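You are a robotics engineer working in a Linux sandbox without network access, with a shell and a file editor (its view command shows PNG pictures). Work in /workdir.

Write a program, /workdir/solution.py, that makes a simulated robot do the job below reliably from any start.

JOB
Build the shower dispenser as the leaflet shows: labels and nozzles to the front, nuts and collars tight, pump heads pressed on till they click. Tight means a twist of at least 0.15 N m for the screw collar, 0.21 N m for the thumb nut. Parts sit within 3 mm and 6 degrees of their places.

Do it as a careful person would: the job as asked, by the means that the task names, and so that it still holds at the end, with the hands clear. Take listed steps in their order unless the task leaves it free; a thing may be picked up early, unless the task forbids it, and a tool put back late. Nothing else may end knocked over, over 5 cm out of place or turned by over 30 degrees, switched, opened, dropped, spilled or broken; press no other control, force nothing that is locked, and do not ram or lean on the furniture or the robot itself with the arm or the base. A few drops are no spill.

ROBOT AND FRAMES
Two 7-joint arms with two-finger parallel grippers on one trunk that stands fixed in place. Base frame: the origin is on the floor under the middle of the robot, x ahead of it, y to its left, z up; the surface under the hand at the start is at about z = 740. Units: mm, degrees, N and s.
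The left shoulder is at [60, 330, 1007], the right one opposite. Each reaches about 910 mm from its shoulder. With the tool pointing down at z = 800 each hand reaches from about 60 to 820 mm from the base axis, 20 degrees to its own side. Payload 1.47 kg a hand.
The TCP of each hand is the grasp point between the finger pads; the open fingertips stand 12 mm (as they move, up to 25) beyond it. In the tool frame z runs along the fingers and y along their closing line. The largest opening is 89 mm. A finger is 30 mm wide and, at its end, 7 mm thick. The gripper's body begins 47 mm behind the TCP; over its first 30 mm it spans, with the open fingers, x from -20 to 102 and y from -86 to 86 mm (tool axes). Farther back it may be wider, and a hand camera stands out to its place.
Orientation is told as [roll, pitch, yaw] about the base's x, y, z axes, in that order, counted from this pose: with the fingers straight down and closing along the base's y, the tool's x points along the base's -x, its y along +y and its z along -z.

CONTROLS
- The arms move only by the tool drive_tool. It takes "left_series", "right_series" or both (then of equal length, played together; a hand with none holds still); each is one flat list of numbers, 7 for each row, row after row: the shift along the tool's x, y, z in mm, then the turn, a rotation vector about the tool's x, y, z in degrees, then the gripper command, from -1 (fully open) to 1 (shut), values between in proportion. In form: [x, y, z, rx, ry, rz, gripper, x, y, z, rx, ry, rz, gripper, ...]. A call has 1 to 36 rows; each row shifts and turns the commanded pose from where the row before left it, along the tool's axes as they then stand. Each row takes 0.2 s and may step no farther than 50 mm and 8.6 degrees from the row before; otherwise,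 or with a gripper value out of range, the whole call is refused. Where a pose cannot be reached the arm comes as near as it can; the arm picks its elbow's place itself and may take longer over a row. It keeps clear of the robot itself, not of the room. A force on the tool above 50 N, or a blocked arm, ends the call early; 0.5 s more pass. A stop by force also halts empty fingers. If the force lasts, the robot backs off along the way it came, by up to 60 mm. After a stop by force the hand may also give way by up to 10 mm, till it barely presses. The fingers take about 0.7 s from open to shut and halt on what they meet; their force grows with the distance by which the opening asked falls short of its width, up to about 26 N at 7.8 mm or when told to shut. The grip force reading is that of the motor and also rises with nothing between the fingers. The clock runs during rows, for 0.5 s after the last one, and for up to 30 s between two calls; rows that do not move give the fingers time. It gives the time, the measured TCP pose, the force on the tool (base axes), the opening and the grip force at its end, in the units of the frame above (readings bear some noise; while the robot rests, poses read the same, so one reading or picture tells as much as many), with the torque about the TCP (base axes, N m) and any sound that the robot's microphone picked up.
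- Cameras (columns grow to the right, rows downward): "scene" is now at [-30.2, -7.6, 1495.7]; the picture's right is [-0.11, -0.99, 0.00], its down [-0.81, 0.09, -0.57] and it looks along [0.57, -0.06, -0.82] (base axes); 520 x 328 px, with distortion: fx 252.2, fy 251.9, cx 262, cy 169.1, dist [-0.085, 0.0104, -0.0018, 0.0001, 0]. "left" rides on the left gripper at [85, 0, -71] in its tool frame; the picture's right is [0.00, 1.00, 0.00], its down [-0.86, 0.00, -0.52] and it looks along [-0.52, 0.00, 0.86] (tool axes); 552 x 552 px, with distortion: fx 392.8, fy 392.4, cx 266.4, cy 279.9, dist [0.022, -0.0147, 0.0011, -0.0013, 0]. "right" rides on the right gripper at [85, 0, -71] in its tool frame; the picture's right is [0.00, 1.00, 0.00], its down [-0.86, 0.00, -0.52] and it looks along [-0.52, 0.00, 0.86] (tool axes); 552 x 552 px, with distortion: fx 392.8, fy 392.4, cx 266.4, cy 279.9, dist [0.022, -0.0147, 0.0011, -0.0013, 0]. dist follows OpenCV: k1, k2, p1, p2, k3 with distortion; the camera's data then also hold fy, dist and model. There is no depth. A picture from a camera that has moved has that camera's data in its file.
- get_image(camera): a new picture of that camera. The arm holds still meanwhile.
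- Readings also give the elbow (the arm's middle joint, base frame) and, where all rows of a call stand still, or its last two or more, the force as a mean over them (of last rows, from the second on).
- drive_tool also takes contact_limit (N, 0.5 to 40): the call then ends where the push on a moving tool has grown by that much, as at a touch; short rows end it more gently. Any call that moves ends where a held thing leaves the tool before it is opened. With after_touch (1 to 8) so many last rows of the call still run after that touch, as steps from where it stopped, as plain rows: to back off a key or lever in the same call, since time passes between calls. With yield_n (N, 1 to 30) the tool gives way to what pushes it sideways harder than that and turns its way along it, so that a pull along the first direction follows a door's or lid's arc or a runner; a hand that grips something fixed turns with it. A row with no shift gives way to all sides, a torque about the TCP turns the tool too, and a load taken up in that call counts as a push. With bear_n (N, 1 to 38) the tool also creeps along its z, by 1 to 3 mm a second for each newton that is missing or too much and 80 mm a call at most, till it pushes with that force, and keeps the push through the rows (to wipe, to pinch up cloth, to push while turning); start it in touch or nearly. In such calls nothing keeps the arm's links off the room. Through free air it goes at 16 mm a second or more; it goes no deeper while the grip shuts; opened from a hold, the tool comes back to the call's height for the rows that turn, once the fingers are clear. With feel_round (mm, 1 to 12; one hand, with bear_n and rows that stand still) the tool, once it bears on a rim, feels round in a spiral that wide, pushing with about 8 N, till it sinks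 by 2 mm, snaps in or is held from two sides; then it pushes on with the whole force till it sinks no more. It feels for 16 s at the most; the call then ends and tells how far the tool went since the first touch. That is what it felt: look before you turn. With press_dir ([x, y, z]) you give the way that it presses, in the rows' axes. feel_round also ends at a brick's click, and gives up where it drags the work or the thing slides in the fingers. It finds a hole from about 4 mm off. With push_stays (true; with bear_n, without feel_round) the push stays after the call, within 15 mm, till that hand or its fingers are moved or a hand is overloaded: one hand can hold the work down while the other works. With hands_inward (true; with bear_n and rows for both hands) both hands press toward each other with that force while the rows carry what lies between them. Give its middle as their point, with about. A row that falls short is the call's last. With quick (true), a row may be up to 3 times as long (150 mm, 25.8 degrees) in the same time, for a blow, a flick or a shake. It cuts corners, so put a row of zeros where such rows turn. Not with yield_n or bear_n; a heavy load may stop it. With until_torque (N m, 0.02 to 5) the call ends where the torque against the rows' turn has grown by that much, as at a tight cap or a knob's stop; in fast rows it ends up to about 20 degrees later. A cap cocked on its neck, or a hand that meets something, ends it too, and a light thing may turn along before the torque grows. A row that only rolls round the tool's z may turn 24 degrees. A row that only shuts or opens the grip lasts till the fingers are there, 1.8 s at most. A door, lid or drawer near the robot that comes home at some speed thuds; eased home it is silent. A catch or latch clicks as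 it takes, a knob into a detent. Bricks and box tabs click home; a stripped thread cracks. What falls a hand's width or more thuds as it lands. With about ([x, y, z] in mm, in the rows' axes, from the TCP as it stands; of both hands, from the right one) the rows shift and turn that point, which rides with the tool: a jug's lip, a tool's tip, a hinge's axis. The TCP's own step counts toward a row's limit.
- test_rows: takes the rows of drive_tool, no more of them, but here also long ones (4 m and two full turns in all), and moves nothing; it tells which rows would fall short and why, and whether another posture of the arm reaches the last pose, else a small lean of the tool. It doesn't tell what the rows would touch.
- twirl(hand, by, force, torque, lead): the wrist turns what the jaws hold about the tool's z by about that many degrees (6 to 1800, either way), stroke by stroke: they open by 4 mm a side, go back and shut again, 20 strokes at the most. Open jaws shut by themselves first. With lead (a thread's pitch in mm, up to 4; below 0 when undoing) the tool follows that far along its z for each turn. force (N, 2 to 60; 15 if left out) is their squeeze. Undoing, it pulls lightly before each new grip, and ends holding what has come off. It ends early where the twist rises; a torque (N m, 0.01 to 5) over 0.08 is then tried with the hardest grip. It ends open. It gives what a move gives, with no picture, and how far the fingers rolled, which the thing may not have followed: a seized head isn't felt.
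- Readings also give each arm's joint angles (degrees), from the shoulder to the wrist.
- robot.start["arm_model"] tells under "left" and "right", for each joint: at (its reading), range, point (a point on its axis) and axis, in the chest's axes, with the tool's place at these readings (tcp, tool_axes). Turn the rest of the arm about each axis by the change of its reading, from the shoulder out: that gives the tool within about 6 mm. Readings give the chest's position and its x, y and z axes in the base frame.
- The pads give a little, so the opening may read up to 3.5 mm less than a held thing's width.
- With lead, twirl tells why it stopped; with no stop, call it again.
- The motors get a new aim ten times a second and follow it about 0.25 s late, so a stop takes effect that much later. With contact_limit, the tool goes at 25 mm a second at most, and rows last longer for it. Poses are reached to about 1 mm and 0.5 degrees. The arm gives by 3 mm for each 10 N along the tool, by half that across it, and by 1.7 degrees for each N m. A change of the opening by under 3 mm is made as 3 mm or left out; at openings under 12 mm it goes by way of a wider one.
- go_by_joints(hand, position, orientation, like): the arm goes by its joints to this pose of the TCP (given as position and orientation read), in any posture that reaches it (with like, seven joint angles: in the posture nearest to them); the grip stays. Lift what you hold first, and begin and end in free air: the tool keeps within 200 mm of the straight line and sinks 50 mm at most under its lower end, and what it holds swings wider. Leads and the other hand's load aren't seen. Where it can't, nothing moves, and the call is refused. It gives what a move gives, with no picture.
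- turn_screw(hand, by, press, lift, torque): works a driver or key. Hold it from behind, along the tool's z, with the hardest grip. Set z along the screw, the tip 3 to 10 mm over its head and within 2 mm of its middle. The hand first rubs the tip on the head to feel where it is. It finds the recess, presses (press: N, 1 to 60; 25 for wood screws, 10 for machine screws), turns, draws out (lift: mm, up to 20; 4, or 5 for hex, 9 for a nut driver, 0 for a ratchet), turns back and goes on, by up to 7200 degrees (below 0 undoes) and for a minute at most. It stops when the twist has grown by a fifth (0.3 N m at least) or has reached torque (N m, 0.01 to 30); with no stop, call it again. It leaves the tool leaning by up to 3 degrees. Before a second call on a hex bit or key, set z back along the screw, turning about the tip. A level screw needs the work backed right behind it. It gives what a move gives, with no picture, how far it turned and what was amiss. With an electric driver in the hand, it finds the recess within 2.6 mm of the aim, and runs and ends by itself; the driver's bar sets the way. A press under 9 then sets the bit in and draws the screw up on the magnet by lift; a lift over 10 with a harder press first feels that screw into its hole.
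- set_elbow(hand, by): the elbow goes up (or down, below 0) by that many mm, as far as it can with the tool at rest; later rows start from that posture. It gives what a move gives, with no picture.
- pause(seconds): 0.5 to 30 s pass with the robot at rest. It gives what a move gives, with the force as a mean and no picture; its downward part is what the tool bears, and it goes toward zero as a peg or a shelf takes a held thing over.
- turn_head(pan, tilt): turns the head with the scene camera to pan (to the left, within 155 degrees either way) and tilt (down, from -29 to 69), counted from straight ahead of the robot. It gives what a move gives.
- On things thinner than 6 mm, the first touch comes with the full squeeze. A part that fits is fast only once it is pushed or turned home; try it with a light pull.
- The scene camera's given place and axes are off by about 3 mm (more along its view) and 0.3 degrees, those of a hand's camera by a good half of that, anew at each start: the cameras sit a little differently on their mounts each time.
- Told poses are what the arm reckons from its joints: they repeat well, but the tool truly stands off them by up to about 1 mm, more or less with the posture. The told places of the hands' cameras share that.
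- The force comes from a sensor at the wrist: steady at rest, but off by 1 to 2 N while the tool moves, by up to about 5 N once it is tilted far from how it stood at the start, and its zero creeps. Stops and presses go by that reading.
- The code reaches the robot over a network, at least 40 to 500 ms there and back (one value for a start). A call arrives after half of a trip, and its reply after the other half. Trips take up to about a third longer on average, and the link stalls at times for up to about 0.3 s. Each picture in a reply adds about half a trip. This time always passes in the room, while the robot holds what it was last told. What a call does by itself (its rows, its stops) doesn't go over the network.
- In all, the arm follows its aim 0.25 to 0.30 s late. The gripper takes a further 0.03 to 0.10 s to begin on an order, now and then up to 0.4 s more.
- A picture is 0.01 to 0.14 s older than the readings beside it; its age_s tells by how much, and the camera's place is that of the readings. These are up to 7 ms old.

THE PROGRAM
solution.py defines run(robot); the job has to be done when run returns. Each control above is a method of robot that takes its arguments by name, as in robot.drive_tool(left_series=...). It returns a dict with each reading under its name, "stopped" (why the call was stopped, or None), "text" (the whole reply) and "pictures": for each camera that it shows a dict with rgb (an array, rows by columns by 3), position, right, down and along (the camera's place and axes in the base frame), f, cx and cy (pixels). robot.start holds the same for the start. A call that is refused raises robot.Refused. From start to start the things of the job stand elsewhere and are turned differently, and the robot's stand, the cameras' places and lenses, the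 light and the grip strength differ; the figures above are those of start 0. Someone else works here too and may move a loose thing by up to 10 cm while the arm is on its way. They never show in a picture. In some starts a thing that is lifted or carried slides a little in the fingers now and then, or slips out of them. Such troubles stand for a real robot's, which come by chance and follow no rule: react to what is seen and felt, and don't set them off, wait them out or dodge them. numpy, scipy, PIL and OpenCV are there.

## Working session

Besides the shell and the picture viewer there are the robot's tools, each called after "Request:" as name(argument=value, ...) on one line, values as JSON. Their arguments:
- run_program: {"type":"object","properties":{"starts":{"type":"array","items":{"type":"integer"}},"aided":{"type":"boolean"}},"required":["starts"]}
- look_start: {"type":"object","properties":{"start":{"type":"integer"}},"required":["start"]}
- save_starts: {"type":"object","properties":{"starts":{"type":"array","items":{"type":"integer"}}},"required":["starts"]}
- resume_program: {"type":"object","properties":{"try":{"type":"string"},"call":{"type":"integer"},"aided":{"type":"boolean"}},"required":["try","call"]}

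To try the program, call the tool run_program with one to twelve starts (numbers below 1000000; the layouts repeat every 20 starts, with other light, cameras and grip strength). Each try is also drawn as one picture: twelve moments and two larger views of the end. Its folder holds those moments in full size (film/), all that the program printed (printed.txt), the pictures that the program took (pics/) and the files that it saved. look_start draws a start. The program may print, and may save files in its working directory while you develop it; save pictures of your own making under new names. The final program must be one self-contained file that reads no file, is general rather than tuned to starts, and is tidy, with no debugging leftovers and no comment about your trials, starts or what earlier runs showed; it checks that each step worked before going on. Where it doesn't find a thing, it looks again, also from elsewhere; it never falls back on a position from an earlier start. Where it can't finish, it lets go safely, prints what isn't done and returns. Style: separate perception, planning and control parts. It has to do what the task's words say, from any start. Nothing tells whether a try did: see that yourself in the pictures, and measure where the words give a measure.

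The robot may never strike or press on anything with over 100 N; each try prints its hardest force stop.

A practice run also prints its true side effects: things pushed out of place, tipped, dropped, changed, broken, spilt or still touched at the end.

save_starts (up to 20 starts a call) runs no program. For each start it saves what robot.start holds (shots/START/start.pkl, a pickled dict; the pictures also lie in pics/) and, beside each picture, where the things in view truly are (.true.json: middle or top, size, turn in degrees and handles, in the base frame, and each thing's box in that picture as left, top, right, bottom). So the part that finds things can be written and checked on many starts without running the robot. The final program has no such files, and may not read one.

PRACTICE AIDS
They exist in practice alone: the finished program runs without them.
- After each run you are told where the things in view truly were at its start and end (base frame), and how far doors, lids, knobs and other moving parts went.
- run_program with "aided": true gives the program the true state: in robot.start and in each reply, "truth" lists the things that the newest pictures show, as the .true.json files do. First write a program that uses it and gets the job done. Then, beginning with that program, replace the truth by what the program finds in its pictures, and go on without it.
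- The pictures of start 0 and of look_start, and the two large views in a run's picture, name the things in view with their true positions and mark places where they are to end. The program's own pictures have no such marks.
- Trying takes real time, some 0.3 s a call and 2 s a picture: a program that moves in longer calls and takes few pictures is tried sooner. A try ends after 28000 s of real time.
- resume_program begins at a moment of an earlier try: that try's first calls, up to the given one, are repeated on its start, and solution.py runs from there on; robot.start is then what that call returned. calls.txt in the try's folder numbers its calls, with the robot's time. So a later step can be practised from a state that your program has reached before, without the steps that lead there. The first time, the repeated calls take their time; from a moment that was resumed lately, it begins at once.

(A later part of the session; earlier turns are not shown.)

```bash
cd /workdir; cat src/f_job.py
```

```text
# ======================================================================================
# The job
# ======================================================================================

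FIRST_SCAN = ((300, 350, 20), (470, 350, 15), (640, 350, 15), (640, 110, 0), (470, 110, 0), (300, 110, 0))
SECOND_SCAN = ((230, 480, 90), (420, 560, 130), (600, 420, 180), (620, 140, 180), (450, 140, 180), (450, 360, 180),
               (250, 250, 90), (220, 60, 0))
SEEN = 0.4          # this share of a thing's edges has to show in a close picture
ATTEMPTS = 12       # for each step, counting those that only move its part to a better place

# From try to try at a seat: the shifts along the pads, where the camera tells least, and across them.
# A part that swings is not dragged round to find its seat, so it gets more tries.
NUDGES = grid((0, -2.5, 2.5, 0, -4.5, 4.5), [0])
FINE_NUDGES = sorted(grid(both_ways(0, 1.8, 3.6, 5.4), both_ways(0, 1.2)), key=lambda shift: norm(shift * (1, 3.2)))


class Job:
    """Finds the parts and fits them one by one, looking and feeling whether each step has worked."""

    def __init__(self, robot):
        self.robot, self.steps = robot, leaflet_steps()
        self.arms = {hand: Arm(robot, hand) for hand in SIDE}
        self.world, self.views = None, []
        self.in_doubt = True        # whether things may have moved since the table was looked over
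        self.room_made = False
        self.plan, self.hold = None, None   # what a hand is about, and the tool's pose in the held thing's frame
        self.tried = collections.Counter()

    # ---------------------------------------------------------------- what is where

    @property
    def base(self):
        return self.world.of(BASE)[0]

    def built(self):
        return self.world.of(BASE) + [step.part for step in self.steps if step.part]

    def loose(self, kind):
        return [thing for thing in self.world.of(kind) if thing not in self.built()]

    def seat(self, step):
        """Where the part of a step belongs, centred on the part that it goes on."""
        seat = self.base.pose @ frame(step.seat)
        if step.on and step.on.part:
            seat[:2, 3] = apply(step.on.part.pose, (0, 0, step.on.kind.corners[:, 2].max()))[:2]
        return seat

    def missing(self):
        return [kind for kind, count in STOCK.items() for _ in range(count - len(self.world.of(kind)))]

    def survey(self, step):
        """Looks over the whole table, and from other sides too if something is missing."""
        laid_out = not (self.world and self.world.of(BASE))
        self.views.clear()
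        for scan in (FIRST_SCAN, SECOND_SCAN):
            self.views += [view for arm in self.arms.values() for view in arm.scan(scan)]
            self.world = self.world or World(self.views)
            if laid_out:
                scene = View(self.robot.get_image(camera="scene")["pictures"]["scene"])
                scene.classify(table_colour([scene]))
                self.world.take_stock(self.views, scene)
            else:
                self.follow_changes(step)
            trace("survey", len(self.world.things), [kind.name for kind in self.missing()])  #DEV
            if not self.missing():
                break
        if not self.world.of(BASE):
            raise Trouble("the base is not to be seen")
        self.in_doubt = self.room_made = False

    def follow_changes(self, step):
        """Forgets the things that are no longer where they were, and looks for them."""
        built = self.built()
        if not self.world.still_shows(self.base, self.views):
            self.world.find_again(built, self.views)
        for thing in self.world.besides(*built):
            if thing.kind not in (LEAFLET, BAR_REST) and not self.world.still_shows(thing, self.views):
                self.world.forget(thing)
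        for kind in self.missing():
            self.seek(kind, step)

    def special_places(self, kind, step):
        """Guesses at a thing that is in its holder, or on its seat."""
        heights = np.unique([0, step.loose, step.entry]) if kind is step.kind else []
        return self.world.in_holder(kind) + [Thing(kind, raised(self.seat(step), height)) for height in heights]

    def seek(self, kind, step):
        """Looks for a thing that has fallen or been moved, and examines the likeliest places."""
        guesses = self.special_places(kind, step) + self.world.lying_anyhow(kind, self.views)
        examined = []
        dump("seek", self.world, kind=kind.name, special=self.special_places(kind, step), far=self.views)  #DEV
        for merit, guess in ranked(guesses, self.views, self.world.things, World.LEVEL):
            is_new = all(norm(guess.centre - place) > 30 for place in examined)
            if merit > World.ENOUGH / 4 and len(examined) < 4 and is_new and self.world.has_room_for(guess):
                trace("seek", kind.name, merit * 100, guess.centre, guess.lean)  #DEV
                if self.examine(guess, step):
                    return
                examined.append(guess.centre)

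    def examine(self, guess, step):
        """Looks from several sides at where a thing may be. Adds it to the world if it is there."""
        views = [view for bearing in (180, 60, -60) for view in self.look_from(guess, bearing, 170)]
        nearby = [other for other in self.special_places(guess.kind, step) if norm(other.centre - guess.centre) < 40]
        return bool(views) and self.world.identify(guess, nearby, views, self.views)

    def look_from(self, thing, bearing, height):
        """Has a parked hand take a picture of a thing, with the camera toward the bearing."""
        for hand, route in itertools.islice(viewpoints(self.world.things, thing, bearing, height), 6):
            arm = self.arms[hand]
            if arm.can_follow(route):
                arm.travel(route)
                view = arm.look()
                self.withdraw(arm, thing)
                return [view]
        return []

    def read_label(self, thing):
        """Finds where a thing has its label, looking at further sides if need be."""
        views = list(self.views)
        for turn in range(4):
            sides = find_label(thing, views, self.world.things)
            if not sides:
                return
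            toward = sum(sides[:2]) if turn == 0 else sides[turn % len(sides)]
            views += self.look_from(thing, heading(toward), 200)
        self.world.forget(thing)
        raise Trouble(f"the label of the {thing.kind.name} is not to be seen")

    def sight(self, thing, views, spread):
        """Finds a thing anew in close pictures; the last of them has to show it."""
        others = self.world.besides(thing)
        fit = fit_closely(thing, views, others, spread)
        last = fit_thing(Thing(thing.kind, fit.pose), views[-1:], others, (0.5, 0.5, 0.5, 0, 0, 0), (2,))
        trace(f"sight {fit.support:.2f} {last.support:.2f} {last.count}", change(thing.pose, fit.pose))  #DEV
        if last.support < SEEN:
            self.world.forget(thing)
            raise Trouble(f"the {thing.kind.name} is no longer where it was")
        thing.pose = kept_level(thing.pose, fit, views[-1])

    def find_seat(self, step, views):
        """Measures the dispenser, and the part that the step's part goes on, in close pictures."""
        built = self.built()
        before = self.base.pose  #DEV
        fit = fit_together(built, views, self.world.besides(*built), (1.5, 1.5, 1.5, 0, 0, 0.3))
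        trace(f"built {fit.support:.2f} {fit.count}", change(before, fit.pose))  #DEV
        if fit.support < SEEN * 0.8 and fit.count > 100:
            raise Trouble("the dispenser is no longer where it was")
        if step.on:
            fit = fit_thing(step.on.part, views, self.world.things, (1, 1, 1, 0, 0, 0), (6, 4, 3, 2, 2))
            trace(f"on {fit.support:.2f} {fit.count}", change(step.on.part.pose, fit.pose)[:3], change(step.on.part.pose, kept_level(step.on.part.pose, fit, views[-1]))[:2])  #DEV
            step.on.part.pose = kept_level(step.on.part.pose, fit, views[-1])

    # ---------------------------------------------------------------- taking and carrying

    def workable(self, candidates):
        """The first of the plans that has not failed before, and that the arm can follow from where it is."""
        for plan in itertools.islice(candidates, 25):
            route = [*plan.approach, plan.pick.tool, *plan.carry, plan.place.tool]
            if self.tried[plan.pick.hand, plan.pick.grasp] < 2 and self.arms[plan.pick.hand].can_follow(route):
                return plan
            trace("short", plan.pick.hand)  #DEV
        return None

    def take(self, plan):
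        """Grasps a thing, looking at it from above and from close by."""
        arm, thing, grasp = self.arms[plan.pick.hand], plan.thing, plan.pick.grasp
        self.plan, thing.pose = plan, plan.pick.pose
        turning = 0 if thing.kind.period == ROUND and abs(thing.pose[2, 2]) > 0.99 else 4
        arm.travel(plan.approach)
        arm.open(plan.pick.opening)
        views = []
        for spread in (3, 2):
            views.append(arm.look())
            self.sight(thing, views, (spread, spread, 2, 0, 0, turning))
            arm.settle(raised(thing.pose @ grasp.hold, HOVER - 15))
        if arm.feel(thing.pose @ grasp.hold, step=3) and arm.tool[2, 3] > (thing.pose @ grasp.hold)[2, 3] + 3.5:
            self.world.forget(thing)
            raise Trouble(f"something is in the way of the fingers at the {thing.kind.name}")
        self.sight(thing, views + [arm.look()], (1, 1, 2, 0, 0, turning))
        arm.settle(thing.pose @ grasp.hold, 1.0)
        arm.shut()
        self.world.forget(thing)
        trace("width", arm.opening, change(thing.pose @ grasp.hold, arm.tool, arm.tool))  #DEV
        if not -4 < arm.opening - grasp.width < 2.5:
            raise Trouble(f"the fingers missed the {thing.kind.name}")
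        view = arm.look()
        self.hold = inv(fit_gripped(thing, grasp, view, arm.tool, self.world.things)) @ arm.tool
        return arm

    def lift_out(self, arm, height):
        if arm.feel(raised(arm.aim, height), 12, 3):
            self.hold = None
            raise Trouble(f"the {self.plan.thing.kind.name} does not come free")

    def carry(self, arm):
        """Lifts the held thing, gently at first, and takes it to above its place."""
        plan = self.plan
        hulls = hand_hulls(plan.pick.grasp.width, plan.thing.kind, plan.pick.grasp.hold)
        routes = Room(self.world.things).low_routes(arm.hand, arm.aim, plan.carry[-1], hulls)
        route = next(filter(arm.can_follow, routes), plan.carry)
        trace("route", np.array([pose[:3, 3] for pose in route]).round().astype(int).tolist())  #DEV
        self.lift_out(arm, min(route[0][2, 3] - arm.aim[2, 3], 18))
        arm.travel([raised(arm.aim, route[0][2, 3] - arm.aim[2, 3]), *route])

    def check_hold(self, arm):
        """Looks where the held thing is in the fingers. Gives the view of what lies beyond it."""
        thing, view = self.plan.thing, arm.look()
        thing.pose = arm.tool @ inv(self.hold)
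        fit = fit_held(thing, view, arm.tool, self.world.things)
        if arm.opening < 3 or fit.support < SEEN / 2:
            raise Trouble(f"the {thing.kind.name} is not in the fingers as it was")
        thing.pose, self.hold = fit.pose, inv(fit.pose) @ arm.tool
        return view.without(thing.pose, thing.kind.solids)

    def let_go(self, arm, opening=None):
        """Counts the held thing among the resting ones again, and opens the fingers."""
        thing = self.plan.thing
        thing.pose, self.hold = arm.tool @ inv(self.hold), None
        self.world.things.append(thing)
        if opening:
            arm.open(opening)
        return thing

    def withdraw(self, arm, *guesses):
        """Parks an empty hand."""
        if not arm.is_parked:
            room = Room([*self.world.things, *guesses])
            route = room.route(arm.hand, arm.aim, parked(arm.hand), hand_hulls(arm.opening))
            arm.park(winding(arm.hand, arm.aim, route or [raised(arm.aim, 100), parked(arm.hand)]))

    def put_down(self, arm, stance):
        """Lowers the held thing from above a pose till it touches, and lets it go."""
        goal = stance.pose @ self.hold
        arm.settle(raised(goal, 20))
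        arm.feel(raised(goal, -2.5), 4, 2)
        thing = self.let_go(arm, stance.opening)
        thing.pose[2, 3] = stance.pose[2, 3]
        arm.back_off(HOVER)
        self.withdraw(arm)
        return thing

    def relay(self, plan, step):
        """Takes a thing to an open place on the table."""
        trace("RELAY", plan.thing.kind.name, plan.pick.hand, plan.cost, plan.thing.centre, plan.thing.lean, plan.place.pose[:3, 3], Thing(None, plan.place.pose).lean)  #DEV
        arm = self.take(plan)
        self.carry(arm)
        self.check_hold(arm)
        thing = self.put_down(arm, plan.place)
        if thing.lean > 2 or thing.pose[2, 3] > TABLE + 0.5:
            self.world.forget(thing)
            self.examine(thing, step)

    def shove(self, thing, shove, step):
        """Pushes or drags a thing out of a tight place with shut fingers, and looks where it has got to."""
        trace("SHOVE", thing.kind.name, shove.hand, thing.centre, shove.start[:3, 3], shove.start[:3, 2], shove.way)  #DEV
        arm = self.arms[shove.hand]
        arm.shut()
        arm.travel(shove.approach)
        arm.feel(shove.start, 5, 2)
        arm.feel(frame(shove.way) @ arm.aim, 12, 3)
        arm.back_off(HOVER)
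        self.withdraw(arm)
        self.world.forget(thing)
        self.examine(Thing(thing.kind, frame(shove.way) @ thing.pose), step)

    # ---------------------------------------------------------------- fitting a part

    def lower_in(self, arm, step, goal, nudge):
        """Lowers the held part onto its seat, feeling round where it is caught. Tells whether it went in."""
        def height():
            return arm.tool[2, 3] - goal[2, 3]

        def is_home(slack=step.slack):
            trace(f"touch h={height():.1f}", (arm.tool - goal)[:2, 3], arm.force, arm.heard)  #DEV
            return "snap" in arm.heard if step.clicks else height() < step.loose + slack

        arm.heard = ""
        arm.settle(frame(nudge @ [np.cross(goal[:3, 1], UP), goal[:3, 1]]) @ raised(goal, height()), 0.5)
        for _ in range(3):
            for limit in (7, 18) if step.clicks else (3.5, 8):
                arm.feel(raised(arm.aim, goal[2, 3] - 2 - 0.6 * limit - arm.aim[2, 3]), limit)
                if is_home():
                    return True
            before = height()
            if step.kind.swings or (step.clicks and before < 2.5):
                return step.clicks
            is_in_hole = arm.feel_round(20 if step.clicks else 9)
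            if is_home() or (is_in_hole and before - height() < 1 and is_home(2 * step.slack)):
                return True
            if not is_in_hole or before - height() < 2:
                break
        return False

    def put_in(self, arm, step, alike, is_on_seat):
        """Brings the held part onto its seat, with a new look before each try. Gives the tool's goal."""
        views = []
        for turn, nudge in enumerate(FINE_NUDGES if step.kind.swings else NUDGES):
            for above in (5,) if turn else () if is_on_seat else (25, 5):
                aim = raised(self.seat(step) @ alike @ self.hold, step.entry + above)
                if aim[2, 3] > arm.tool[2, 3] + 3:
                    self.lift_out(arm, aim[2, 3] - arm.tool[2, 3])
                arm.settle(aim, 1.5)
                views = views[-1:] + [self.check_hold(arm)]
                self.find_seat(step, views)
            goal = self.seat(step) @ alike @ self.hold
            if Room(self.built()).gap(raised(goal, step.loose), hand_hulls(arm.opening)) < -1:
                raise Trouble(f"the {step.name} has shifted too far in the fingers")
            if self.lower_in(arm, step, goal, nudge):
                return goal
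        raise Trouble(f"the {step.name} does not go in")

    def tighten(self, arm, step, height):
        """Screws a nut or collar down till the twist has risen to its torque."""
        turns_left = (height + 4) / step.lead * 360
        while turns_left > 0:
            stopped, rolled = arm.twirl(float(np.clip(turns_left, 60, 1800)), step.lead, step.torque)
            trace("twirl", stopped, rolled, arm.tool[2, 3], arm.heard)  #DEV
            if stopped and "torque asked for" in stopped:
                return
            if stopped and rolled < 100:
                break
            turns_left -= max(rolled, 200)
        raise Trouble(f"the {step.name} does not get tight")

    def fit_part(self, plan, step):
        """Takes a part to its place and makes it fast, or leaves that to the hand that reaches it better."""
        trace("PLAN", step.name, plan.pick.hand, plan.cost, plan.thing.centre, plan.thing.lean, "tilt", np.degrees(np.arcsin(plan.place.tool[2, 0])))  #DEV
        alike = inv(raised(self.seat(step), step.loose)) @ plan.place.pose
        distance, angle = gap_between(plan.pick.pose, plan.place.pose)
        is_on_seat = distance < step.loose + 3 and angle < 10
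        arm = self.take(plan)
        if not is_on_seat:
            self.carry(arm)
        goal = self.put_in(arm, step, alike, is_on_seat)
        height = max(arm.tool[2, 3] - goal[2, 3], 0)
        from_above = self.seat(step) @ alike @ step.kind.grasps[0].hold
        if step.torque and not is_on_seat and not suits_twirling(arm.hand, from_above):
            self.let_go(arm, plan.place.opening)
            arm.back_off(HOVER)
            return self.withdraw(arm)
        is_from_above = gap_between(arm.tool, raised(from_above, height))[0] < 2
        part = self.let_go(arm, None if step.torque and is_from_above else plan.place.opening)
        if step.torque and not is_from_above:
            arm.back_off(25)
            arm.settle(raised(from_above, height + 25))
            arm.feel(raised(from_above, height), step=3)
        if step.torque:
            self.tighten(arm, step, height)
        arm.back_off(HOVER - 15)
        self.confirm(step, part, alike, arm.look())
        self.withdraw(arm)

    def confirm(self, step, part, alike, view):
        """Counts a part as fitted if a close picture shows it in its place."""
        built = self.built()
        part.pose = self.seat(step) @ alike
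        fit_together(built, [view], self.world.besides(*built), (1.5, 1.5, 1.5, 0, 0, 0.3))
        part.pose = self.seat(step) @ alike
        fit = fit_closely(part, [view], self.world.things, (1, 1, 3, 0, 0, 0 if step.kind.period == ROUND else 3))
        trace(f"confirm {fit.support:.2f} {fit.count}", change(part.pose, fit.pose))  #DEV
        distance, angle = gap_between(part.pose, fit.pose)
        if fit.support < SEEN or distance > 4 or angle > 4.5:
            self.world.forget(part)
            raise Trouble(f"the {step.name} does not sit in its place")
        part.pose, step.part = kept_level(part.pose, fit, view), part

    def check_nozzle(self, step):
        """Looks again whether a head points to the front: it turns at a touch."""
        for view in self.look_from(step.part, heading(-step.part.pose[:3, 0]), 130):
            part, step.part = step.part, None
            self.confirm(step, part, np.eye(4), view)

    # ---------------------------------------------------------------- the whole

    def make_room(self, step):
        """Moves into the open a small part that could not be grasped beside the finished dispenser."""
        for kind in (COLLAR, HEAD):
            its_step = [other for other in self.steps if other.kind is kind][-1]
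            earlier, seat = self.steps[:self.steps.index(its_step)], self.seat(its_step)
            gone = {one.kind for one in earlier} - {kind}
            for thing in self.loose(kind):
                later = [other for other in self.world.things if other.kind not in gone]
                later += [Thing(one.kind, self.seat(one)) for one in earlier]
                if not Planner(later, thing).is_handy(seat, its_step):
                    ways = Planner(self.world.things, thing).to_open_place(self.world, later, seat, its_step)
                    plan = self.workable(ways)
                    if plan:
                        self.relay(plan, step)
        self.room_made = True

    def do_step(self, step):
        """One attempt at a step: it fits the part, or moves it to where it can be grasped better."""
        if self.in_doubt or not self.loose(step.kind):
            self.survey(step)
        if step.kind in BOTTLES.values() and not self.room_made:
            self.make_room(step)
        things, seat = self.loose(step.kind), self.seat(step)
        if not things:
            raise Trouble(f"no {step.kind.name} is to be found")
        for thing in things:
            if thing.kind.label and not thing.front_known:
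                self.read_label(thing)
        on_seat = [thing for thing in things if norm((thing.centre - apply(seat, thing.kind.centre))[:2]) < 30]
        planners = {thing: Planner(self.world.things, thing) for thing in on_seat or things}
        firsts = [next(planner.to_seat(seat, step), None) for planner in planners.values()]
        for first in sorted(filter(None, firsts), key=lambda plan: plan.cost):
            plan = self.workable(planners[first.thing].to_seat(seat, step))
            if plan:
                return self.fit_part(plan, step)
        for thing in sorted(planners, key=lambda thing: thing.lean):
            plan = self.workable(planners[thing].to_open_place(self.world, self.world.things, seat, step))
            if plan:
                return self.relay(plan, step)
        for thing, planner in planners.items():
            for shove in itertools.islice(planner.shoves(self.world), 10):
                if self.arms[shove.hand].can_follow([*shove.approach, shove.start]):
                    return self.shove(thing, shove, step)
        self.tried.clear()
        self.world.things = self.world.besides(*things)
        raise Trouble(f"there is no way to take the {step.kind.name} to its place")

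    def put_back(self, arm):
        """Returns the held thing to where it was taken from."""
        plan = self.plan
        hulls = hand_hulls(arm.opening, plan.thing.kind, self.hold)
        route = Room(self.world.things).route(arm.hand, arm.aim, raised(plan.pick.tool, plan.lift), hulls)
        if route is None:
            raise Trouble(f"there is no way back with the {plan.thing.kind.name}")
        self.lift_out(arm, route[0][2, 3] - arm.aim[2, 3])
        arm.travel(route)
        arm.feel(raised(plan.pick.tool, 20), step=3)
        self.put_down(arm, plan.pick)

    def recover(self, arm):
        """After trouble: puts back what a hand holds, and parks it."""
        for last_resort in (False, True, True):
            try:
                if arm.is_parked:
                    break
                arm.stop()
                if self.hold is not None and arm.opening > 3 and not last_resort:
                    self.put_back(arm)
                else:
                    arm.open(min(arm.opening + 8, WIDEST))
                    self.withdraw(arm)
            except (Trouble, self.robot.Refused) as trouble:
                print(f"Trouble: {trouble}.")

    def attempt(self, action, step):
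        """Does something toward a step, and tidies up after trouble."""
        self.plan = self.hold = None
        try:
            action(step)
        except (Trouble, self.robot.Refused) as trouble:
            print(f"Trouble: {trouble}.")
            for arm in self.arms.values():
                self.recover(arm)
            if self.plan:
                self.tried[self.plan.pick.hand, self.plan.pick.grasp] += 1
            self.in_doubt = True

    def finish(self, step):
        """Works at a step till it is done, or the attempts are used up. Tells whether it is done."""
        self.tried.clear()
        for _ in range(ATTEMPTS):
            if not step.part:
                self.attempt(self.do_step, step)
        return step.part is not None

    def build(self):
        for arm in self.arms.values():
            arm.park([raised(arm.aim, CEILING - arm.aim[2, 3]), parked(arm.hand)])
        if all(self.finish(step) for step in self.steps):
            for step in (step for step in self.steps if step.kind is HEAD):
                self.attempt(self.check_nozzle, step)
                self.finish(step)


def run(robot):
    job = Job(robot)
    job.build()
    undone = [step.name for step in job.steps if not step.part]
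    print("Not done: " + ", ".join(undone) + "." if undone else "The dispenser is built.")
```

```bash
cd /workdir; cat src/d_planning.py
```

```text
# ======================================================================================
# Planning
# ======================================================================================

HOVER = 50.0        # the hand looks at a thing from this far above its grasp
CEILING = 1100.0    # at this height the hand clears everything
STRETCH = 642.0     # the farthest that a wrist gets from its shoulder


def shoulder(hand):
    return np.array([60.0, SIDE[hand] * 330.0, 1007.0])


def parked(hand):
    return tool_frame((330, SIDE[hand] * 480, CEILING), yaw=SIDE[hand] * 70)


def wrist(hand, tool):
    """Where the wrist's middle joint is, seen from the shoulder."""
    back = tool[:3, 3] - 247 * tool[:3, 2] - shoulder(hand)
    return back - 76 * unit(back - (back @ tool[:3, 2]) * tool[:3, 2])


def wound_yaw(hand, tool):
    """The tool's yaw, counted within the turn that the wrist has, and how far it is from its stops."""
    side, bearing = SIDE[hand], heading(tool[:3, 3] - 247 * tool[:3, 2] - shoulder(hand))
    wound = side * (heading(tool[:3, 1]) - 90 - bearing) % 360
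    return bearing + side * wound, min(wound, 360 - wound)


def spare_reach(hand, tool):
    """How far the pose is within the arm's reach; below zero if it is not."""
    joint = wrist(hand, tool)
    return min(STRETCH - norm(joint), (norm(joint[:2]) - 135) / 3, 3 * (wound_yaw(hand, tool)[1] - 12))


def suits_twirling(hand, tool):
    """Whether an arm has room for strokes about a pose, or at least no less than the other arm."""
    spare = {each: STRETCH - norm(wrist(each, tool)) for each in SIDE}
    return spare[hand] > min(35, max(spare.values()) - 15)


def sweep(hand, start, end, step=20.0, turn=10.0):
    """Poses along the straight way between two poses, turning the way that the wrist can."""
    yaws = [wound_yaw(hand, pose)[0] for pose in (start, end)]
    leans = [frame(turn=(0, 0, -yaw))[:3, :3] @ pose[:3, :3] for yaw, pose in zip(yaws, (start, end))]
    lean = Rotation.from_matrix(leans[1] @ leans[0].T).as_rotvec(degrees=True)
    way = end[:3, 3] - start[:3, 3]
    count = int(np.ceil(max(norm(way) / step, (abs(yaws[1] - yaws[0]) + norm(lean)) / turn, 1)))
    poses = []
    for share in np.arange(1, count + 1) / count:
        pose = frame(start[:3, 3] + share * way, (0, 0, np.interp(share, (0, 1), yaws))) @ frame(turn=share * lean)
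        pose[:3, :3] = pose[:3, :3] @ leans[0]
        poses.append(pose)
    return poses


def winding(hand, start, corners, step=28.0, turn=8.0):
    """Poses along a route."""
    return [pose for a, b in zip([start, *corners], corners) for pose in sweep(hand, a, b, step, turn)]


def hand_hulls(opening, kind=None, hold=None):
    """The hand's bodies, with that of a held thing, in the tool's frame."""
    load = [Hull(apply(inv(hold), kind.corners))] if kind else []
    return finger_hulls(round(opening)) + BODY_HULLS + load


class Room:
    """The known things, as points to keep clear of."""

    FAR = 30.0
    MARGIN = 22.0   # a travelling hand keeps this far from everything

    def __init__(self, things):
        self.points = np.vstack([apply(thing.pose, thing.kind.skin) for thing in things] + [np.zeros((1, 3))])

    def gap(self, tool, hulls):
        """The least distance from the hulls to the things, up to FAR."""
        corners = apply(tool, np.vstack([hull.corners for hull in hulls]))
        points = self.points[self.points[:, 2] > corners[:, 2].min() - self.FAR]
        points = points[((points > corners.min(0) - self.FAR) & (points < corners.max(0) + self.FAR)).all(1)]
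        points, gap = apply(inv(tool), points), self.FAR
        for hull in hulls:
            near = points[((points > hull.low - gap) & (points < hull.high + gap)).all(1)]
            gap = min(gap, hull.distance(near).min()) if len(near) else gap
            if gap < 0:
                break
        return gap

    def gap_going_down(self, tool, hulls):
        """The least distance on the way straight down to a pose."""
        gap = self.FAR
        for height in (0, 12, 25, 40, 60, 85, 115):
            gap = min(gap, self.gap(raised(tool, height), hulls)) if gap > 0 else gap
        return gap

    def is_clear(self, hand, tool, hulls, margin=MARGIN):
        """Whether the hand can travel through a pose."""
        return spare_reach(hand, tool) > 0 and height_of(tool, hulls) > margin and self.gap(tool, hulls) > margin

    def route(self, hand, start, end, hulls):
        """The corners of the lowest clear way up, across and down; None if there is none."""
        for level in np.arange(min(start[2, 3], end[2, 3]), CEILING + 30, 15):
            up, down = (raised(pose, max(level - pose[2, 3], 0)) for pose in (start, end))
            if not (self.is_clear(hand, up, hulls) and self.is_clear(hand, down, hulls)):
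                continue
            straight = sweep(hand, up, down)
            middle = straight[(len(straight) - 1) // 2]
            for pull in (0, 100, 200):
                via = frame((-pull, 0, 0)) @ middle
                if all(self.is_clear(hand, pose, hulls) for pose in sweep(hand, up, via) + sweep(hand, via, down)):
                    return [up, via, down, end]
        return None

    def climb(self, hand, start, via, end, hulls):
        """The corners of the way over a pose that rises only where it has to; None if there is none."""
        first = [start, *sweep(hand, start, via)]
        track, levels = first + sweep(hand, via, end), [start[2, 3] + self.MARGIN + 2]
        for pose in track:
            margin = min(self.MARGIN, 15 + norm((pose - start)[:2, 3]) / 5, 8 + norm((pose - end)[:2, 3]) / 5)
            clear = (level for level in np.arange(levels[-1], CEILING + 30, 10)
                     if self.is_clear(hand, at_level(pose, level), hulls, margin))
            levels.append(next(clear, None))
            if levels[-1] is None:
                return None
        levels = levels[2:] + [max(levels[-1], end[2, 3])]
        bends = np.flatnonzero(np.abs(np.diff(levels, 2)) > 1) + 1
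        return [at_level(track[i], levels[i]) for i in sorted({0, len(first) - 1, *bends, len(track) - 1})] + [end]

    def low_routes(self, hand, start, end, hulls):
        """Routes that keep low and rise late, the lowest first: a thing that slips should not fall far."""
        def exposure(corners):
            return sum(max(height_of(pose, hulls) - 30, 10) for pose in winding(hand, start, corners, 10))

        straight, routes = sweep(hand, start, end), []
        for share, pull in itertools.product((0, 0.25, 0.5, 0.75, 1), (0, 60, 120, 180, -90)):
            via = frame((-pull, 0, 0)) @ straight[int(share * (len(straight) - 1))]
            routes.append(self.climb(hand, start, via, end, hulls))
        return sorted(filter(None, routes), key=exposure)


def height_of(tool, hulls):
    """How far the lowest corner of the hulls is above the table."""
    return min(apply(tool, hull.corners)[:, 2].min() for hull in hulls) - TABLE


@dataclass
class Stance:
    """A hand at a thing, about to take it or to let it go."""
    hand: str
    grasp: Grasp
    pose: np.ndarray    # the thing's
    opening: float
    cost: float

    @property
    def tool(self):
        return self.pose @ self.grasp.hold


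def best_stance(room, hand, grasp, goals, lift, facing=None):
    """The best way, if any, for a hand to have a grasp on a thing at one of the goals (cost, pose)."""
    options = []
    for cost, pose in goals:
        tool = pose @ grasp.hold
        if abs(tool[2, 1]) > 0.3 or tool[2, 2] > 0:
            continue
        spare = min(spare_reach(hand, tool), spare_reach(hand, raised(tool, lift)))
        if spare > 0:
            yaw = heading(tool[:3, 1]) - 90
            askew = abs(wrapped(yaw - facing)) / 60 if facing is not None else abs(wrapped(yaw)) / 180
            options.append((cost + askew + 20 * abs(tool[2, 1]) + max(25 - spare, 0) / 8, pose))
    best = None
    for cost, pose in sorted(options, key=lambda option: option[0]):
        if best and best.cost <= cost:
            break
        tool = pose @ grasp.hold
        if height_of(tool, finger_hulls(round(grasp.width))) < 0.7 or height_of(tool, BODY_HULLS) < 6:
            continue
        for play in (14, 9, 5):
            gap = min(room.gap_going_down(tool, finger_hulls(round(grasp.width + play))),
                      room.gap_going_down(tool, BODY_HULLS) - 3)
            total = cost + (14 - play) / 5 + max(5 - gap, 0)
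            if gap > 0.3 and (not best or total < best.cost):
                best = Stance(hand, grasp, pose, grasp.width + play, total)
            if gap > 5:
                break
    return best


def equivalents(kind, pose):
    """The goals that are as good as a pose."""
    return [(0.0, pose @ alike) for alike in kind.alike]


def seatings(kind, pose, grasp):
    """The goals for fitting a thing with a grasp."""
    return equivalents(kind, pose) if grasp.firm else []


def landings(kind, rest, places, grasp):
    """The goals from which a thing so grasped can be let go, to come to rest at one of the places."""
    pose = min((rest.pose @ alike for alike in kind.alike),
               key=lambda pose: 5 * abs((pose @ grasp.hold)[2, 1]) + (pose @ grasp.hold)[2, 2])
    closing, options = (pose @ grasp.hold)[:3, 1], []
    for lean in np.linspace(-rest.slack, rest.slack, 13) if abs(closing[2]) < 0.3 else []:
        leaning = frame(turn=lean * closing) @ pose
        leaning = raised(leaning, TABLE - apply(leaning, kind.corners)[:, 2].min())
        tool = leaning @ grasp.hold
        drop = max(1 - height_of(tool, finger_hulls(round(grasp.width))), 7 - height_of(tool, BODY_HULLS), 0)
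        if drop < 10 and tool[2, 2] < 0:
            options.append((abs(lean) / 6 + drop / 2, raised(leaning, drop - TABLE)))
    if not options:
        return []
    cost, leaning = min(options, key=lambda option: option[0])
    return [(cost, place @ leaning) for place in places]


@dataclass
class Plan:
    """How one hand takes a thing from where it is to somewhere else."""
    thing: Thing
    pick: Stance
    place: Stance
    lift: float         # the carry ends this far above the place
    approach: list
    carry: list

    @property
    def cost(self):
        return self.pick.grasp.cost + self.pick.cost + self.place.cost


@dataclass
class Shove:
    """How shut fingers push or drag a thing that cannot be grasped where it lies."""
    hand: str
    start: np.ndarray   # the tool's pose behind the thing, or a little into its top
    way: np.ndarray
    approach: list


class Planner:
    """Finds ways to move one thing among the others."""

    def __init__(self, things, thing):
        self.thing, self.kind, self.things = thing, thing.kind, things
        self.room, self.picks = Room([other for other in things if other is not thing]), {}

    def pick(self, hand, grasp):
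        if (hand, grasp) not in self.picks:
            goals = equivalents(self.kind, self.thing.pose)
            self.picks[hand, grasp] = best_stance(self.room, hand, grasp, goals, HOVER)
        return self.picks[hand, grasp]

    def approach(self, hand, tool, opening):
        return Room(self.things).route(hand, parked(hand), raised(tool, HOVER), hand_hulls(opening))

    def transfers(self, goals_for, lift, facing):
        """Pairs of stances that take the thing to one of the goals for its grasps, the best first."""
        waiting = []
        for grasp in self.kind.grasps:
            while waiting and waiting[0][0] < grasp.cost + 3:
                yield waiting.pop(0)[1:]
            goals = goals_for(grasp) if any(self.picks.get((hand, grasp), True) for hand in SIDE) else []
            for hand in SIDE if goals else []:
                pick = self.pick(hand, grasp)
                place = pick and best_stance(self.room, hand, grasp, goals, lift, facing)
                if place:
                    far = norm(self.thing.pose[:2, 3] - shoulder(hand)[:2]) / 300
                    waiting.append((grasp.cost + pick.cost + place.cost + far, pick, place))
            waiting.sort(key=lambda entry: entry[0])
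        yield from (entry[1:] for entry in waiting)

    def plans(self, goals_for, lift, facing=None):
        """The ways, with their routes, to take the thing to one of the goals, the best first."""
        for pick, place in itertools.islice(self.transfers(goals_for, lift, facing), 40):
            hulls = hand_hulls(pick.grasp.width, self.kind, pick.grasp.hold)
            carry = self.room.route(pick.hand, pick.tool, raised(place.tool, lift), hulls)
            approach = carry and self.approach(pick.hand, pick.tool, pick.opening)
            if approach:
                yield Plan(self.thing, pick, place, lift, approach, carry)

    def to_seat(self, seat, step):
        """The ways to take the thing to its seat."""
        goals_for = functools.partial(seatings, self.kind, raised(seat, step.loose))
        return self.plans(goals_for, step.entry - step.loose + 25, heading(seat[:3, 0]))

    def is_handy(self, seat, step):
        """Whether the thing can well be taken from where it is to its seat."""
        plan = next(self.to_seat(seat, step), None)
        return plan is not None and plan.cost < self.kind.grasps[0].cost + (9 if self.thing.lean < 5 else 30)

    def to_open_place(self, world, later, seat, step):
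        """Ways to put the thing down in the open, if possible so that it is handy once the later things stand."""
        kind, others = self.kind, [other for other in later if other is not self.thing]
        spots = free_spots(world, self.things + later, self.thing)
        for choosy, rest, spot in itertools.product((True, False), kind.rests, spots):
            places = [frame(spot, (0, 0, yaw)) for yaw in range(0, 360, 45)]
            if not rest.slack or not next(self.plans(functools.partial(landings, kind, rest, places), 25), None):
                continue
            if choosy:
                places = [place for place in places
                          if Planner(others, Thing(kind, place @ rest.pose)).is_handy(seat, step)]
            yield from itertools.islice(self.plans(functools.partial(landings, kind, rest, places), 25), 6)

    def ways_out(self, world, length=45.0):
        """Level shifts that take the thing away from its neighbours, the best first."""
        skin = apply(self.thing.pose, self.kind.skin[::3])
        tree = cKDTree(self.room.points[self.room.points[:, 2] > self.thing.foot + 2])
        ways = [apply(frame(turn=(0, 0, bearing)), (length, 0, 0)) for bearing in range(0, 360, 30)]
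        gaps = np.array([[tree.query(skin + share * way)[0].min() for share in (0, 0.2, 0.5, 1)] for way in ways])
        return [ways[i] for i in np.argsort(-gaps.sum(1))
                if gaps[i].min() > min(gaps[i, 0] - 1.5, 10) and world.inside_table(skin + ways[i]).min() > 20]

    def shoves(self, world):
        """Ways to push the thing out of a tight place from behind, or to drag it by its top."""
        thing, hulls, itself = self.thing, hand_hulls(0), Room([self.thing])
        for way, lean, yaw in itertools.product(self.ways_out(world), (0, -20, 20, -40, 40), range(0, 360, 30)):
            tool = tool_frame((0, 0, 0), 0, lean, yaw) @ frame((15 * np.sign(lean), 0, -tip_reach(0)))
            behind = (frame((*(thing.centre - share * way)[:2], thing.foot + 1.5)) @ tool
                      for share in np.arange(0, self.kind.radius + 35, 3) / norm(way))
            starts = [next((start for start in behind if itself.gap_going_down(start, hulls[:6]) > 2.5), None)]
            if thing.kind in (BAR, *TAGS.values()) and abs(thing.pose[2, :3]).max() > 0.95:
                starts.append(frame((*thing.centre[:2], 2 * thing.centre[2] - thing.foot - 2.5)) @ tool)
            for start, hand in itertools.product(starts, SIDE):
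                if start is not None and self.can_shove(hand, start, way, hulls):
                    approach = self.approach(hand, start, 0)
                    if approach:
                        yield Shove(hand, start, way, approach)

    def can_shove(self, hand, start, way, hulls):
        poses = [frame(share * way) @ start for share in (0, 0.25, 0.5, 0.75, 1)]
        return (all(spare_reach(hand, pose) > 10 and self.room.gap(pose, hulls) > 0.8 for pose in poses)
                and all(self.room.gap_going_down(pose, hulls) > 0.8 for pose in (poses[0], poses[-1])))


def free_spots(world, things, thing, count=3):
    """Open places on the table, in good reach, to put a thing down for a new grasp."""
    spots = grid(np.arange(260, 640, 15), np.arange(-480, 481, 15), [TABLE])
    points = Room([other for other in things if other is not thing]).points
    room = world.inside_table(spots) + 10
    for height in (0, 30, 60):
        high = points[points[:, 2] > TABLE + height, :2]
        room = np.minimum(room, cKDTree(high).query(spots[:, :2])[0] - height) if len(high) else room
    room -= thing.kind.radius
    worth = np.minimum(room, 55) - norm(spots - (400, 0, TABLE), axis=1) / 20 - norm(spots - thing.centre, axis=1) / 40
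    worth[room < 12] = -np.inf
    found = []
    while len(found) < count and np.isfinite(worth.max()):
        found.append(spots[worth.argmax()])
        worth[norm(spots - found[-1], axis=1) < 90] = -np.inf
    return found


def viewpoints(things, target, bearing, height):
    """Hands with routes to look down at a thing, with the camera about toward the bearing."""
    room, hulls, point = Room([*things, target]), hand_hulls(WIDEST), target.centre
    top = np.r_[point[:2], max(apply(target.pose, target.kind.corners)[:, 2].max(), point[2] + 10)]
    hands = sorted(SIDE, key=lambda hand: norm(point - shoulder(hand)))
    for away, turn, higher in itertools.product((110, 40), (0, 25, -25, 50, -50), (0, 50, 100)):
        eye = point + apply(frame(turn=(0, 0, bearing + turn)), (away, 0, height + higher))
        if any(solid.hides(apply(inv(other.pose), eye), apply(inv(other.pose), [top]), 4)
               for other in things if norm(other.centre - point) > 1 for solid in other.kind.solids):
            continue
        for pitch, hand in itertools.product((0, 20, -20), hands):
            tool = tool_frame(eye, 0, pitch, bearing + turn + 180) @ frame(-CAMERA_MOUNT[:3, 3])
            is_aimed = unit(point - eye) @ (tool @ CAMERA_MOUNT)[:3, 2] > 0.88
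            if is_aimed and spare_reach(hand, tool) > 0 and room.gap(tool, hulls) > 25:
                route = room.route(hand, parked(hand), tool, hulls)
                if route:
                    yield hand, route
```

```bash
cd /workdir; cat src/e_control.py; cat dev/inject.py; cat dev/mkx.py; cat dev/build.sh; cat dev/t3.py dev/t6.py
```

```text
# ======================================================================================
# Control
# ======================================================================================

def row_steps(start, poses, step, turn=8.0):
    """The shifts and turns, along the tool's axes, that lead through the poses in small steps."""
    steps = []
    for pose in poses:
        change = inv(start) @ pose
        spin = turn_of(change)
        count = int(np.ceil(max(norm(change[:3, 3]) / step, norm(spin) / turn, 1) - 1e-6))
        steps += [[*(change[:3, 3] @ frame(turn=spin * i / count)[:3, :3] / count), *(spin / count)]
                  for i in range(count)]
        start = pose
    return steps


class Arm:
    """One arm, with its gripper and its camera."""

    ELBOW_UP = [-29, -30, 0, 125, 0, 85, -139]

    def __init__(self, robot, hand):
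        self.robot, self.hand = robot, hand
        self.mount, self.table_colour = CAMERA_MOUNT, None
        self.grip, self.heard, self.is_parked = -1.0, "", False
        self.note(robot.start)
        self.aim = self.tool

    def note(self, reply):
        """Takes the readings from a reply."""
        self.tool = tool_frame(reply[self.hand + "_position"], *reply[self.hand + "_orientation"])
        self.opening = reply[self.hand + "_gripper_width"]
        self.force = np.array(reply[self.hand + "_force"], float)
        self.heard += str(reply.get("heard") or "")
        return reply

    def series(self, steps):
        return {self.hand + "_series": [float(value) for step in steps for value in (*step, self.grip)]}

    def drive(self, poses, step=30.0, **options):
        """Moves through the poses. Tells whether a touch ended the move."""
        steps, self.is_parked = row_steps(self.aim, poses, step), False
        for first in range(0, len(steps), 36):
            stopped = self.note(self.robot.drive_tool(**self.series(steps[first:first + 36]), **options))["stopped"]
            if stopped:
                self.aim = self.tool
                if "as much as was asked" not in stopped:
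                    raise Trouble(f"the {self.hand} arm {stopped}")
                return True
        self.aim = poses[-1]
        return False

    def can_follow(self, corners):
        """Whether the robot itself finds every pose along the corners in reach."""
        steps = row_steps(self.aim, winding(self.hand, self.aim, corners, 250, 60), 1000, 180)
        try:
            return "fall short" not in self.robot.test_rows(**self.series(steps[:36]))["text"]
        except self.robot.Refused:
            return False

    def travel(self, corners):
        """Goes through free air along a route."""
        self.drive(winding(self.hand, self.aim, corners))
        self.pause()
        distance, angle = gap_between(self.tool, corners[-1])
        if distance > 8 or angle > 4:
            raise Trouble(f"the {self.hand} arm ended {distance:.0f} mm and {angle:.0f} degrees short of its pose")

    def pause(self):
        self.note(self.robot.pause(seconds=0.5))

    def stop(self):
        """Takes where the tool is for its aim."""
        self.pause()
        self.aim = self.tool

    def settle(self, pose, within=0.5):
        """Makes a short move through free air, and corrects it by the readings."""
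        for _ in range(4):
            distance, angle = gap_between(self.tool, pose)
            if distance < within and angle < 0.25:
                return
            self.aim = self.tool
            self.drive([pose], 12)

    def feel(self, pose, limit=4.0, step=1.5):
        """Moves slowly toward a pose. Tells whether it touched something."""
        return self.drive([pose], step, contact_limit=limit)

    def feel_round(self, force):
        """Bears down and feels round in a spiral. Tells whether the held thing has sunk into a hole."""
        down = (-self.tool[2, :3]).tolist()
        reply = self.robot.drive_tool(**self.series([[0] * 6] * 5), bear_n=force, feel_round=2.5, press_dir=down)
        self.note(reply)
        self.aim = self.tool
        trace("felt", reply["stopped"])  #DEV
        return "it sank" in (reply["stopped"] or "")

    def back_off(self, height):
        self.drive([raised(self.aim, height)], 12)

    def open(self, opening=WIDEST):
        self.grip = max(1 - 2 * opening / WIDEST, -1.0)
        self.drive([self.aim] * 2)

    def shut(self):
        self.grip = 1.0
        self.drive([self.aim] * 3)

    def twirl(self, by, lead, torque):
        """Turns what is between the jaws. Gives why it stopped, if it did, and how far the fingers rolled."""
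        reply = self.note(self.robot.twirl(hand=self.hand, by=by, force=15, torque=torque, lead=lead))
        self.aim, self.grip = self.tool, 1 - 2 * self.opening / WIDEST
        return reply["stopped"], abs(reply.get("fingers rolled", by))

    def park(self, corners):
        """Goes out of the way along a route, and takes up the posture with the elbow up."""
        self.drive(corners)
        self.open()
        home = parked(self.hand)
        try:
            self.note(self.robot.go_by_joints(hand=self.hand, position=home[:3, 3].tolist(),
                                              orientation=[0, 0, SIDE[self.hand] * 70], like=self.ELBOW_UP))
        except self.robot.Refused:
            self.pause()
        self.aim, self.is_parked = self.tool, True

    def photo(self):
        """A picture from the arm at rest, with the tool's pose and the opening."""
        self.pause()
        return self.robot.get_image(camera=self.hand)["pictures"][self.hand], self.tool, self.opening

    def view_of(self, picture, tool, opening):
        return View(picture, tool @ self.mount).without(tool, finger_hulls(round(opening)))

    def look(self):
        view = self.view_of(*self.photo())
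        view.classify(self.table_colour)
        return view

    def scan(self, places):
        """Takes pictures from above the places, given as (x, y, yaw) for the left hand."""
        side, photos = SIDE[self.hand], []
        for x, y, yaw in places:
            self.travel([tool_frame((x, side * y, CEILING - 20), yaw=side * yaw)])
            photos.append(self.photo())
        self.park(winding(self.hand, self.aim, [parked(self.hand)]))
        if self.table_colour is None:
            self.mount = camera_mount([photo[0] for photo in photos])
            self.table_colour = table_colour([self.view_of(*photo) for photo in photos])
        views = [self.view_of(*photo) for photo in photos]
        for view in views:
            view.classify(self.table_colour)
        return views

ATTEMPTS = 5
_carry = Job.carry
def _run(robot):
    job = Job(robot)
    rng = np.random.default_rng(int(abs(robot.start["left_position"][0] * 10 + robot.start["right_position"][1] * 100)) + SEED)
    due = [False]
    def carry(self, arm):
        if not due[0]:
            return _carry(self, arm)
        due[0] = False
        plan = self.plan
        hulls = hand_hulls(plan.pick.grasp.width, plan.thing.kind, plan.pick.grasp.hold)
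        route = next(filter(arm.can_follow, Room(self.world.things).low_routes(arm.hand, arm.aim, plan.carry[-1], hulls)), plan.carry)
        self.lift_out(arm, min(route[0][2, 3] - arm.aim[2, 3], 18))
        poses = winding(arm.hand, arm.aim, [raised(arm.aim, route[0][2, 3] - arm.aim[2, 3]), *route])
        n = int(rng.uniform(0.1, 1) * len(poses)) + 1
        arm.drive(poses[:n])
        trace("INJECT", plan.thing.kind.name, n, len(poses), (arm.aim @ inv(self.hold))[:3, 3], height_of(arm.aim, hulls))
        arm.grip = max(1 - 2 * (arm.opening + 9) / WIDEST, -1.0)
        arm.drive(poses[n:n + 2] or [arm.aim])
        arm.back_off(30) if not poses[n:n + 2] else None
        self.hold = None
        raise Trouble("injected")
    Job.carry = carry
    for arm in job.arms.values():
        arm.park([raised(arm.aim, CEILING - arm.aim[2, 3]), parked(arm.hand)])
    for i, step in enumerate(job.steps):
        job.tried.clear()
        if step.on and not step.on.part or step.kind is NUT and not job.steps[3].part:
            continue
        due[0] = i in WHICH
        lost = 0
        for _ in range(ATTEMPTS + 1):
            if not step.part and lost < 2:
                job.attempt(step)
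                lost += job.plan is None
        trace("STEP", step.name, bool(step.part))
        if not step.part and i < 3:
            break
    print("undone", [step.name for step in job.steps if not step.part])
"""python3 dev/mkx.py X Y DONE [extra file]: build that starts with DONE steps already built"""
import sys,os
x,y,n=sys.argv[1:4]
open('/workdir/dev/x3.py','w').write(f'''
_winit = World.__init__
def _run(robot):
    job = Job(robot)
    def init(self, views):
        _winit(self, views)
        base = Thing(BASE, frame(({x}, {y}, TABLE))); self.things = [base]
        for step in job.steps[:{n}]:
            step.part = Thing(step.kind, base.pose @ frame(step.seat), True); self.things.append(step.part)
        fit_together(self.things, views, [], (5, 5, 1, 0, 0, 1)); fit_together(self.things, views, [], (5, 5, 1, 0, 0, 1))
    World.__init__ = init
    job.build()
    print("undone", [step.name for step in job.steps if not step.part])
'''+(open(sys.argv[4]).read() if len(sys.argv)>4 else ''))
os.system('/workdir/dev/build.sh dev/x3.py')
#!/bin/bash
# dev/build.sh [final]
cd /workdir
if [ "$1" = final ]; then cat src/[a-z]_*.py | grep -v '#DEV$' > solution.py; else cat src/[a-z]_*.py dev/rec.py $1 > solution.py; fi
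python3 -c "import ast;ast.parse(open('solution.py').read())"; wc -l solution.py
exec(open('/workdir/dev/h.py').read())
print({k.name:len(k.grasps) for k in KINDS.values()})
class FakeArm:
    def can_follow(s,r): return True
def one(s):
    cv2.setNumThreads(1)
    W=found_world(s); out=f'{s:2d} '; t0=time.time()
    job=Job.__new__(Job); job.steps=leaflet_steps(); job.world=W; job.tried=collections.Counter(); job.arms={h:FakeArm() for h in SIDE}
    job.in_doubt=job.room_made=False; log=[]
    def relay(plan,step):
        log.append(f'[R {plan.thing.kind.name[-6:]} {plan.cost:.0f}]'); plan.thing.pose=plan.place.pose
    def fit_part(plan,step):
        tilt=np.degrees(np.arcsin(plan.pick.tool[2,0]))
        log.append(f'{plan.pick.hand[0]}{plan.cost:.0f}'+(f'/{tilt:.0f}' if abs(tilt)>1 else ''))
        plan.thing.pose=job.seat(step); step.part=plan.thing
    job.relay,job.fit_part=relay,fit_part
    job.survey=lambda step: log.append('SURVEY')
    for st in job.steps:
        for _ in range(4):
            if st.part: break
            try: job.do_step(st)
            except Trouble as e: log.append(f'!!{e}'); break
        if not st.part: break
    return out+' '.join(log)+f' {time.time()-t0:.0f}s'
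from multiprocessing import Pool
for r in Pool(2).imap(one,eval(sys.argv[1]) if len(sys.argv)>1 else range(20)): print(r,flush=True)
"""python3 dev/t6.py KIND N: things lying at random on the base or right beside it, at the time of their step"""
exec(open('/workdir/dev/h.py').read())
class FakeArm:
    def can_follow(s,r): return True
name=sys.argv[1]
def one(seed):
    cv2.setNumThreads(1); rng=np.random.default_rng(seed); s=seed%20
    W=found_world(s); job=Job.__new__(Job); job.steps=leaflet_steps(); job.world=W; job.tried=collections.Counter(); job.arms={h:FakeArm() for h in SIDE}
    job.in_doubt=False; job.room_made=True; log=[]; k=KINDS[name]
    step=rng.choice([st for st in job.steps if st.kind is k])
    for st in job.steps[:job.steps.index(step)]:
        st.part=job.loose(st.kind)[0]; st.part.pose=job.seat(st)
    for t in job.loose(k): W.forget(t)
    base=job.base
    for _ in range(5000):
        r=k.rests[rng.integers(len(k.rests))] if k is not BAR else k.rests[1]
        p=np.r_[rng.uniform(-66,36) if ON else rng.uniform(-110,-66),np.clip(step.seat[1]+rng.normal()*45,-140,140),22*ON]
        t=Thing(k,base.pose@frame(p,(0,0,rng.uniform(0,360)))@r.pose,True)
        if all((depths(raised_t,o,k.skin)<0).sum()==0 for raised_t in [Thing(k,raised(t.pose,0.3))] for o in W.things) and not (ON and abs(p[0])<24 and abs(p[1])<92): break
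    else: return 'none'
    W.things.append(t)
    def relay(plan,step): log.append('R%.0f'%plan.pick.grasp.width); plan.thing.pose=settled(k,plan.place.pose)
    def fit_part(plan,step): log.append('F'); step.part=plan.thing
    job.relay,job.fit_part=relay,fit_part; where=f"r{k.rests.index(r)}{p[:2].round().astype(int)}y{heading((inv(base.pose)@t.pose)[:3,2 if abs(t.pose[2,2])<.5 else 0]):.0f}".replace(' ',',')
    for _ in range(5):
        if step.part: return ''.join(log)
        try: job.do_step(step)
        except Trouble as e: break
    return '!'+''.join(log)+where
ON=int(sys.argv[3]) if len(sys.argv)>3 else 1
from multiprocessing import Pool
R=Pool(2).map(one,range(int(sys.argv[2])),1); print(name,'ON' if ON else 'BESIDE',sum(r[0]=='!' for r in R),'of',len(R),' '.join(r for r in R if r[0]=='!'))
```

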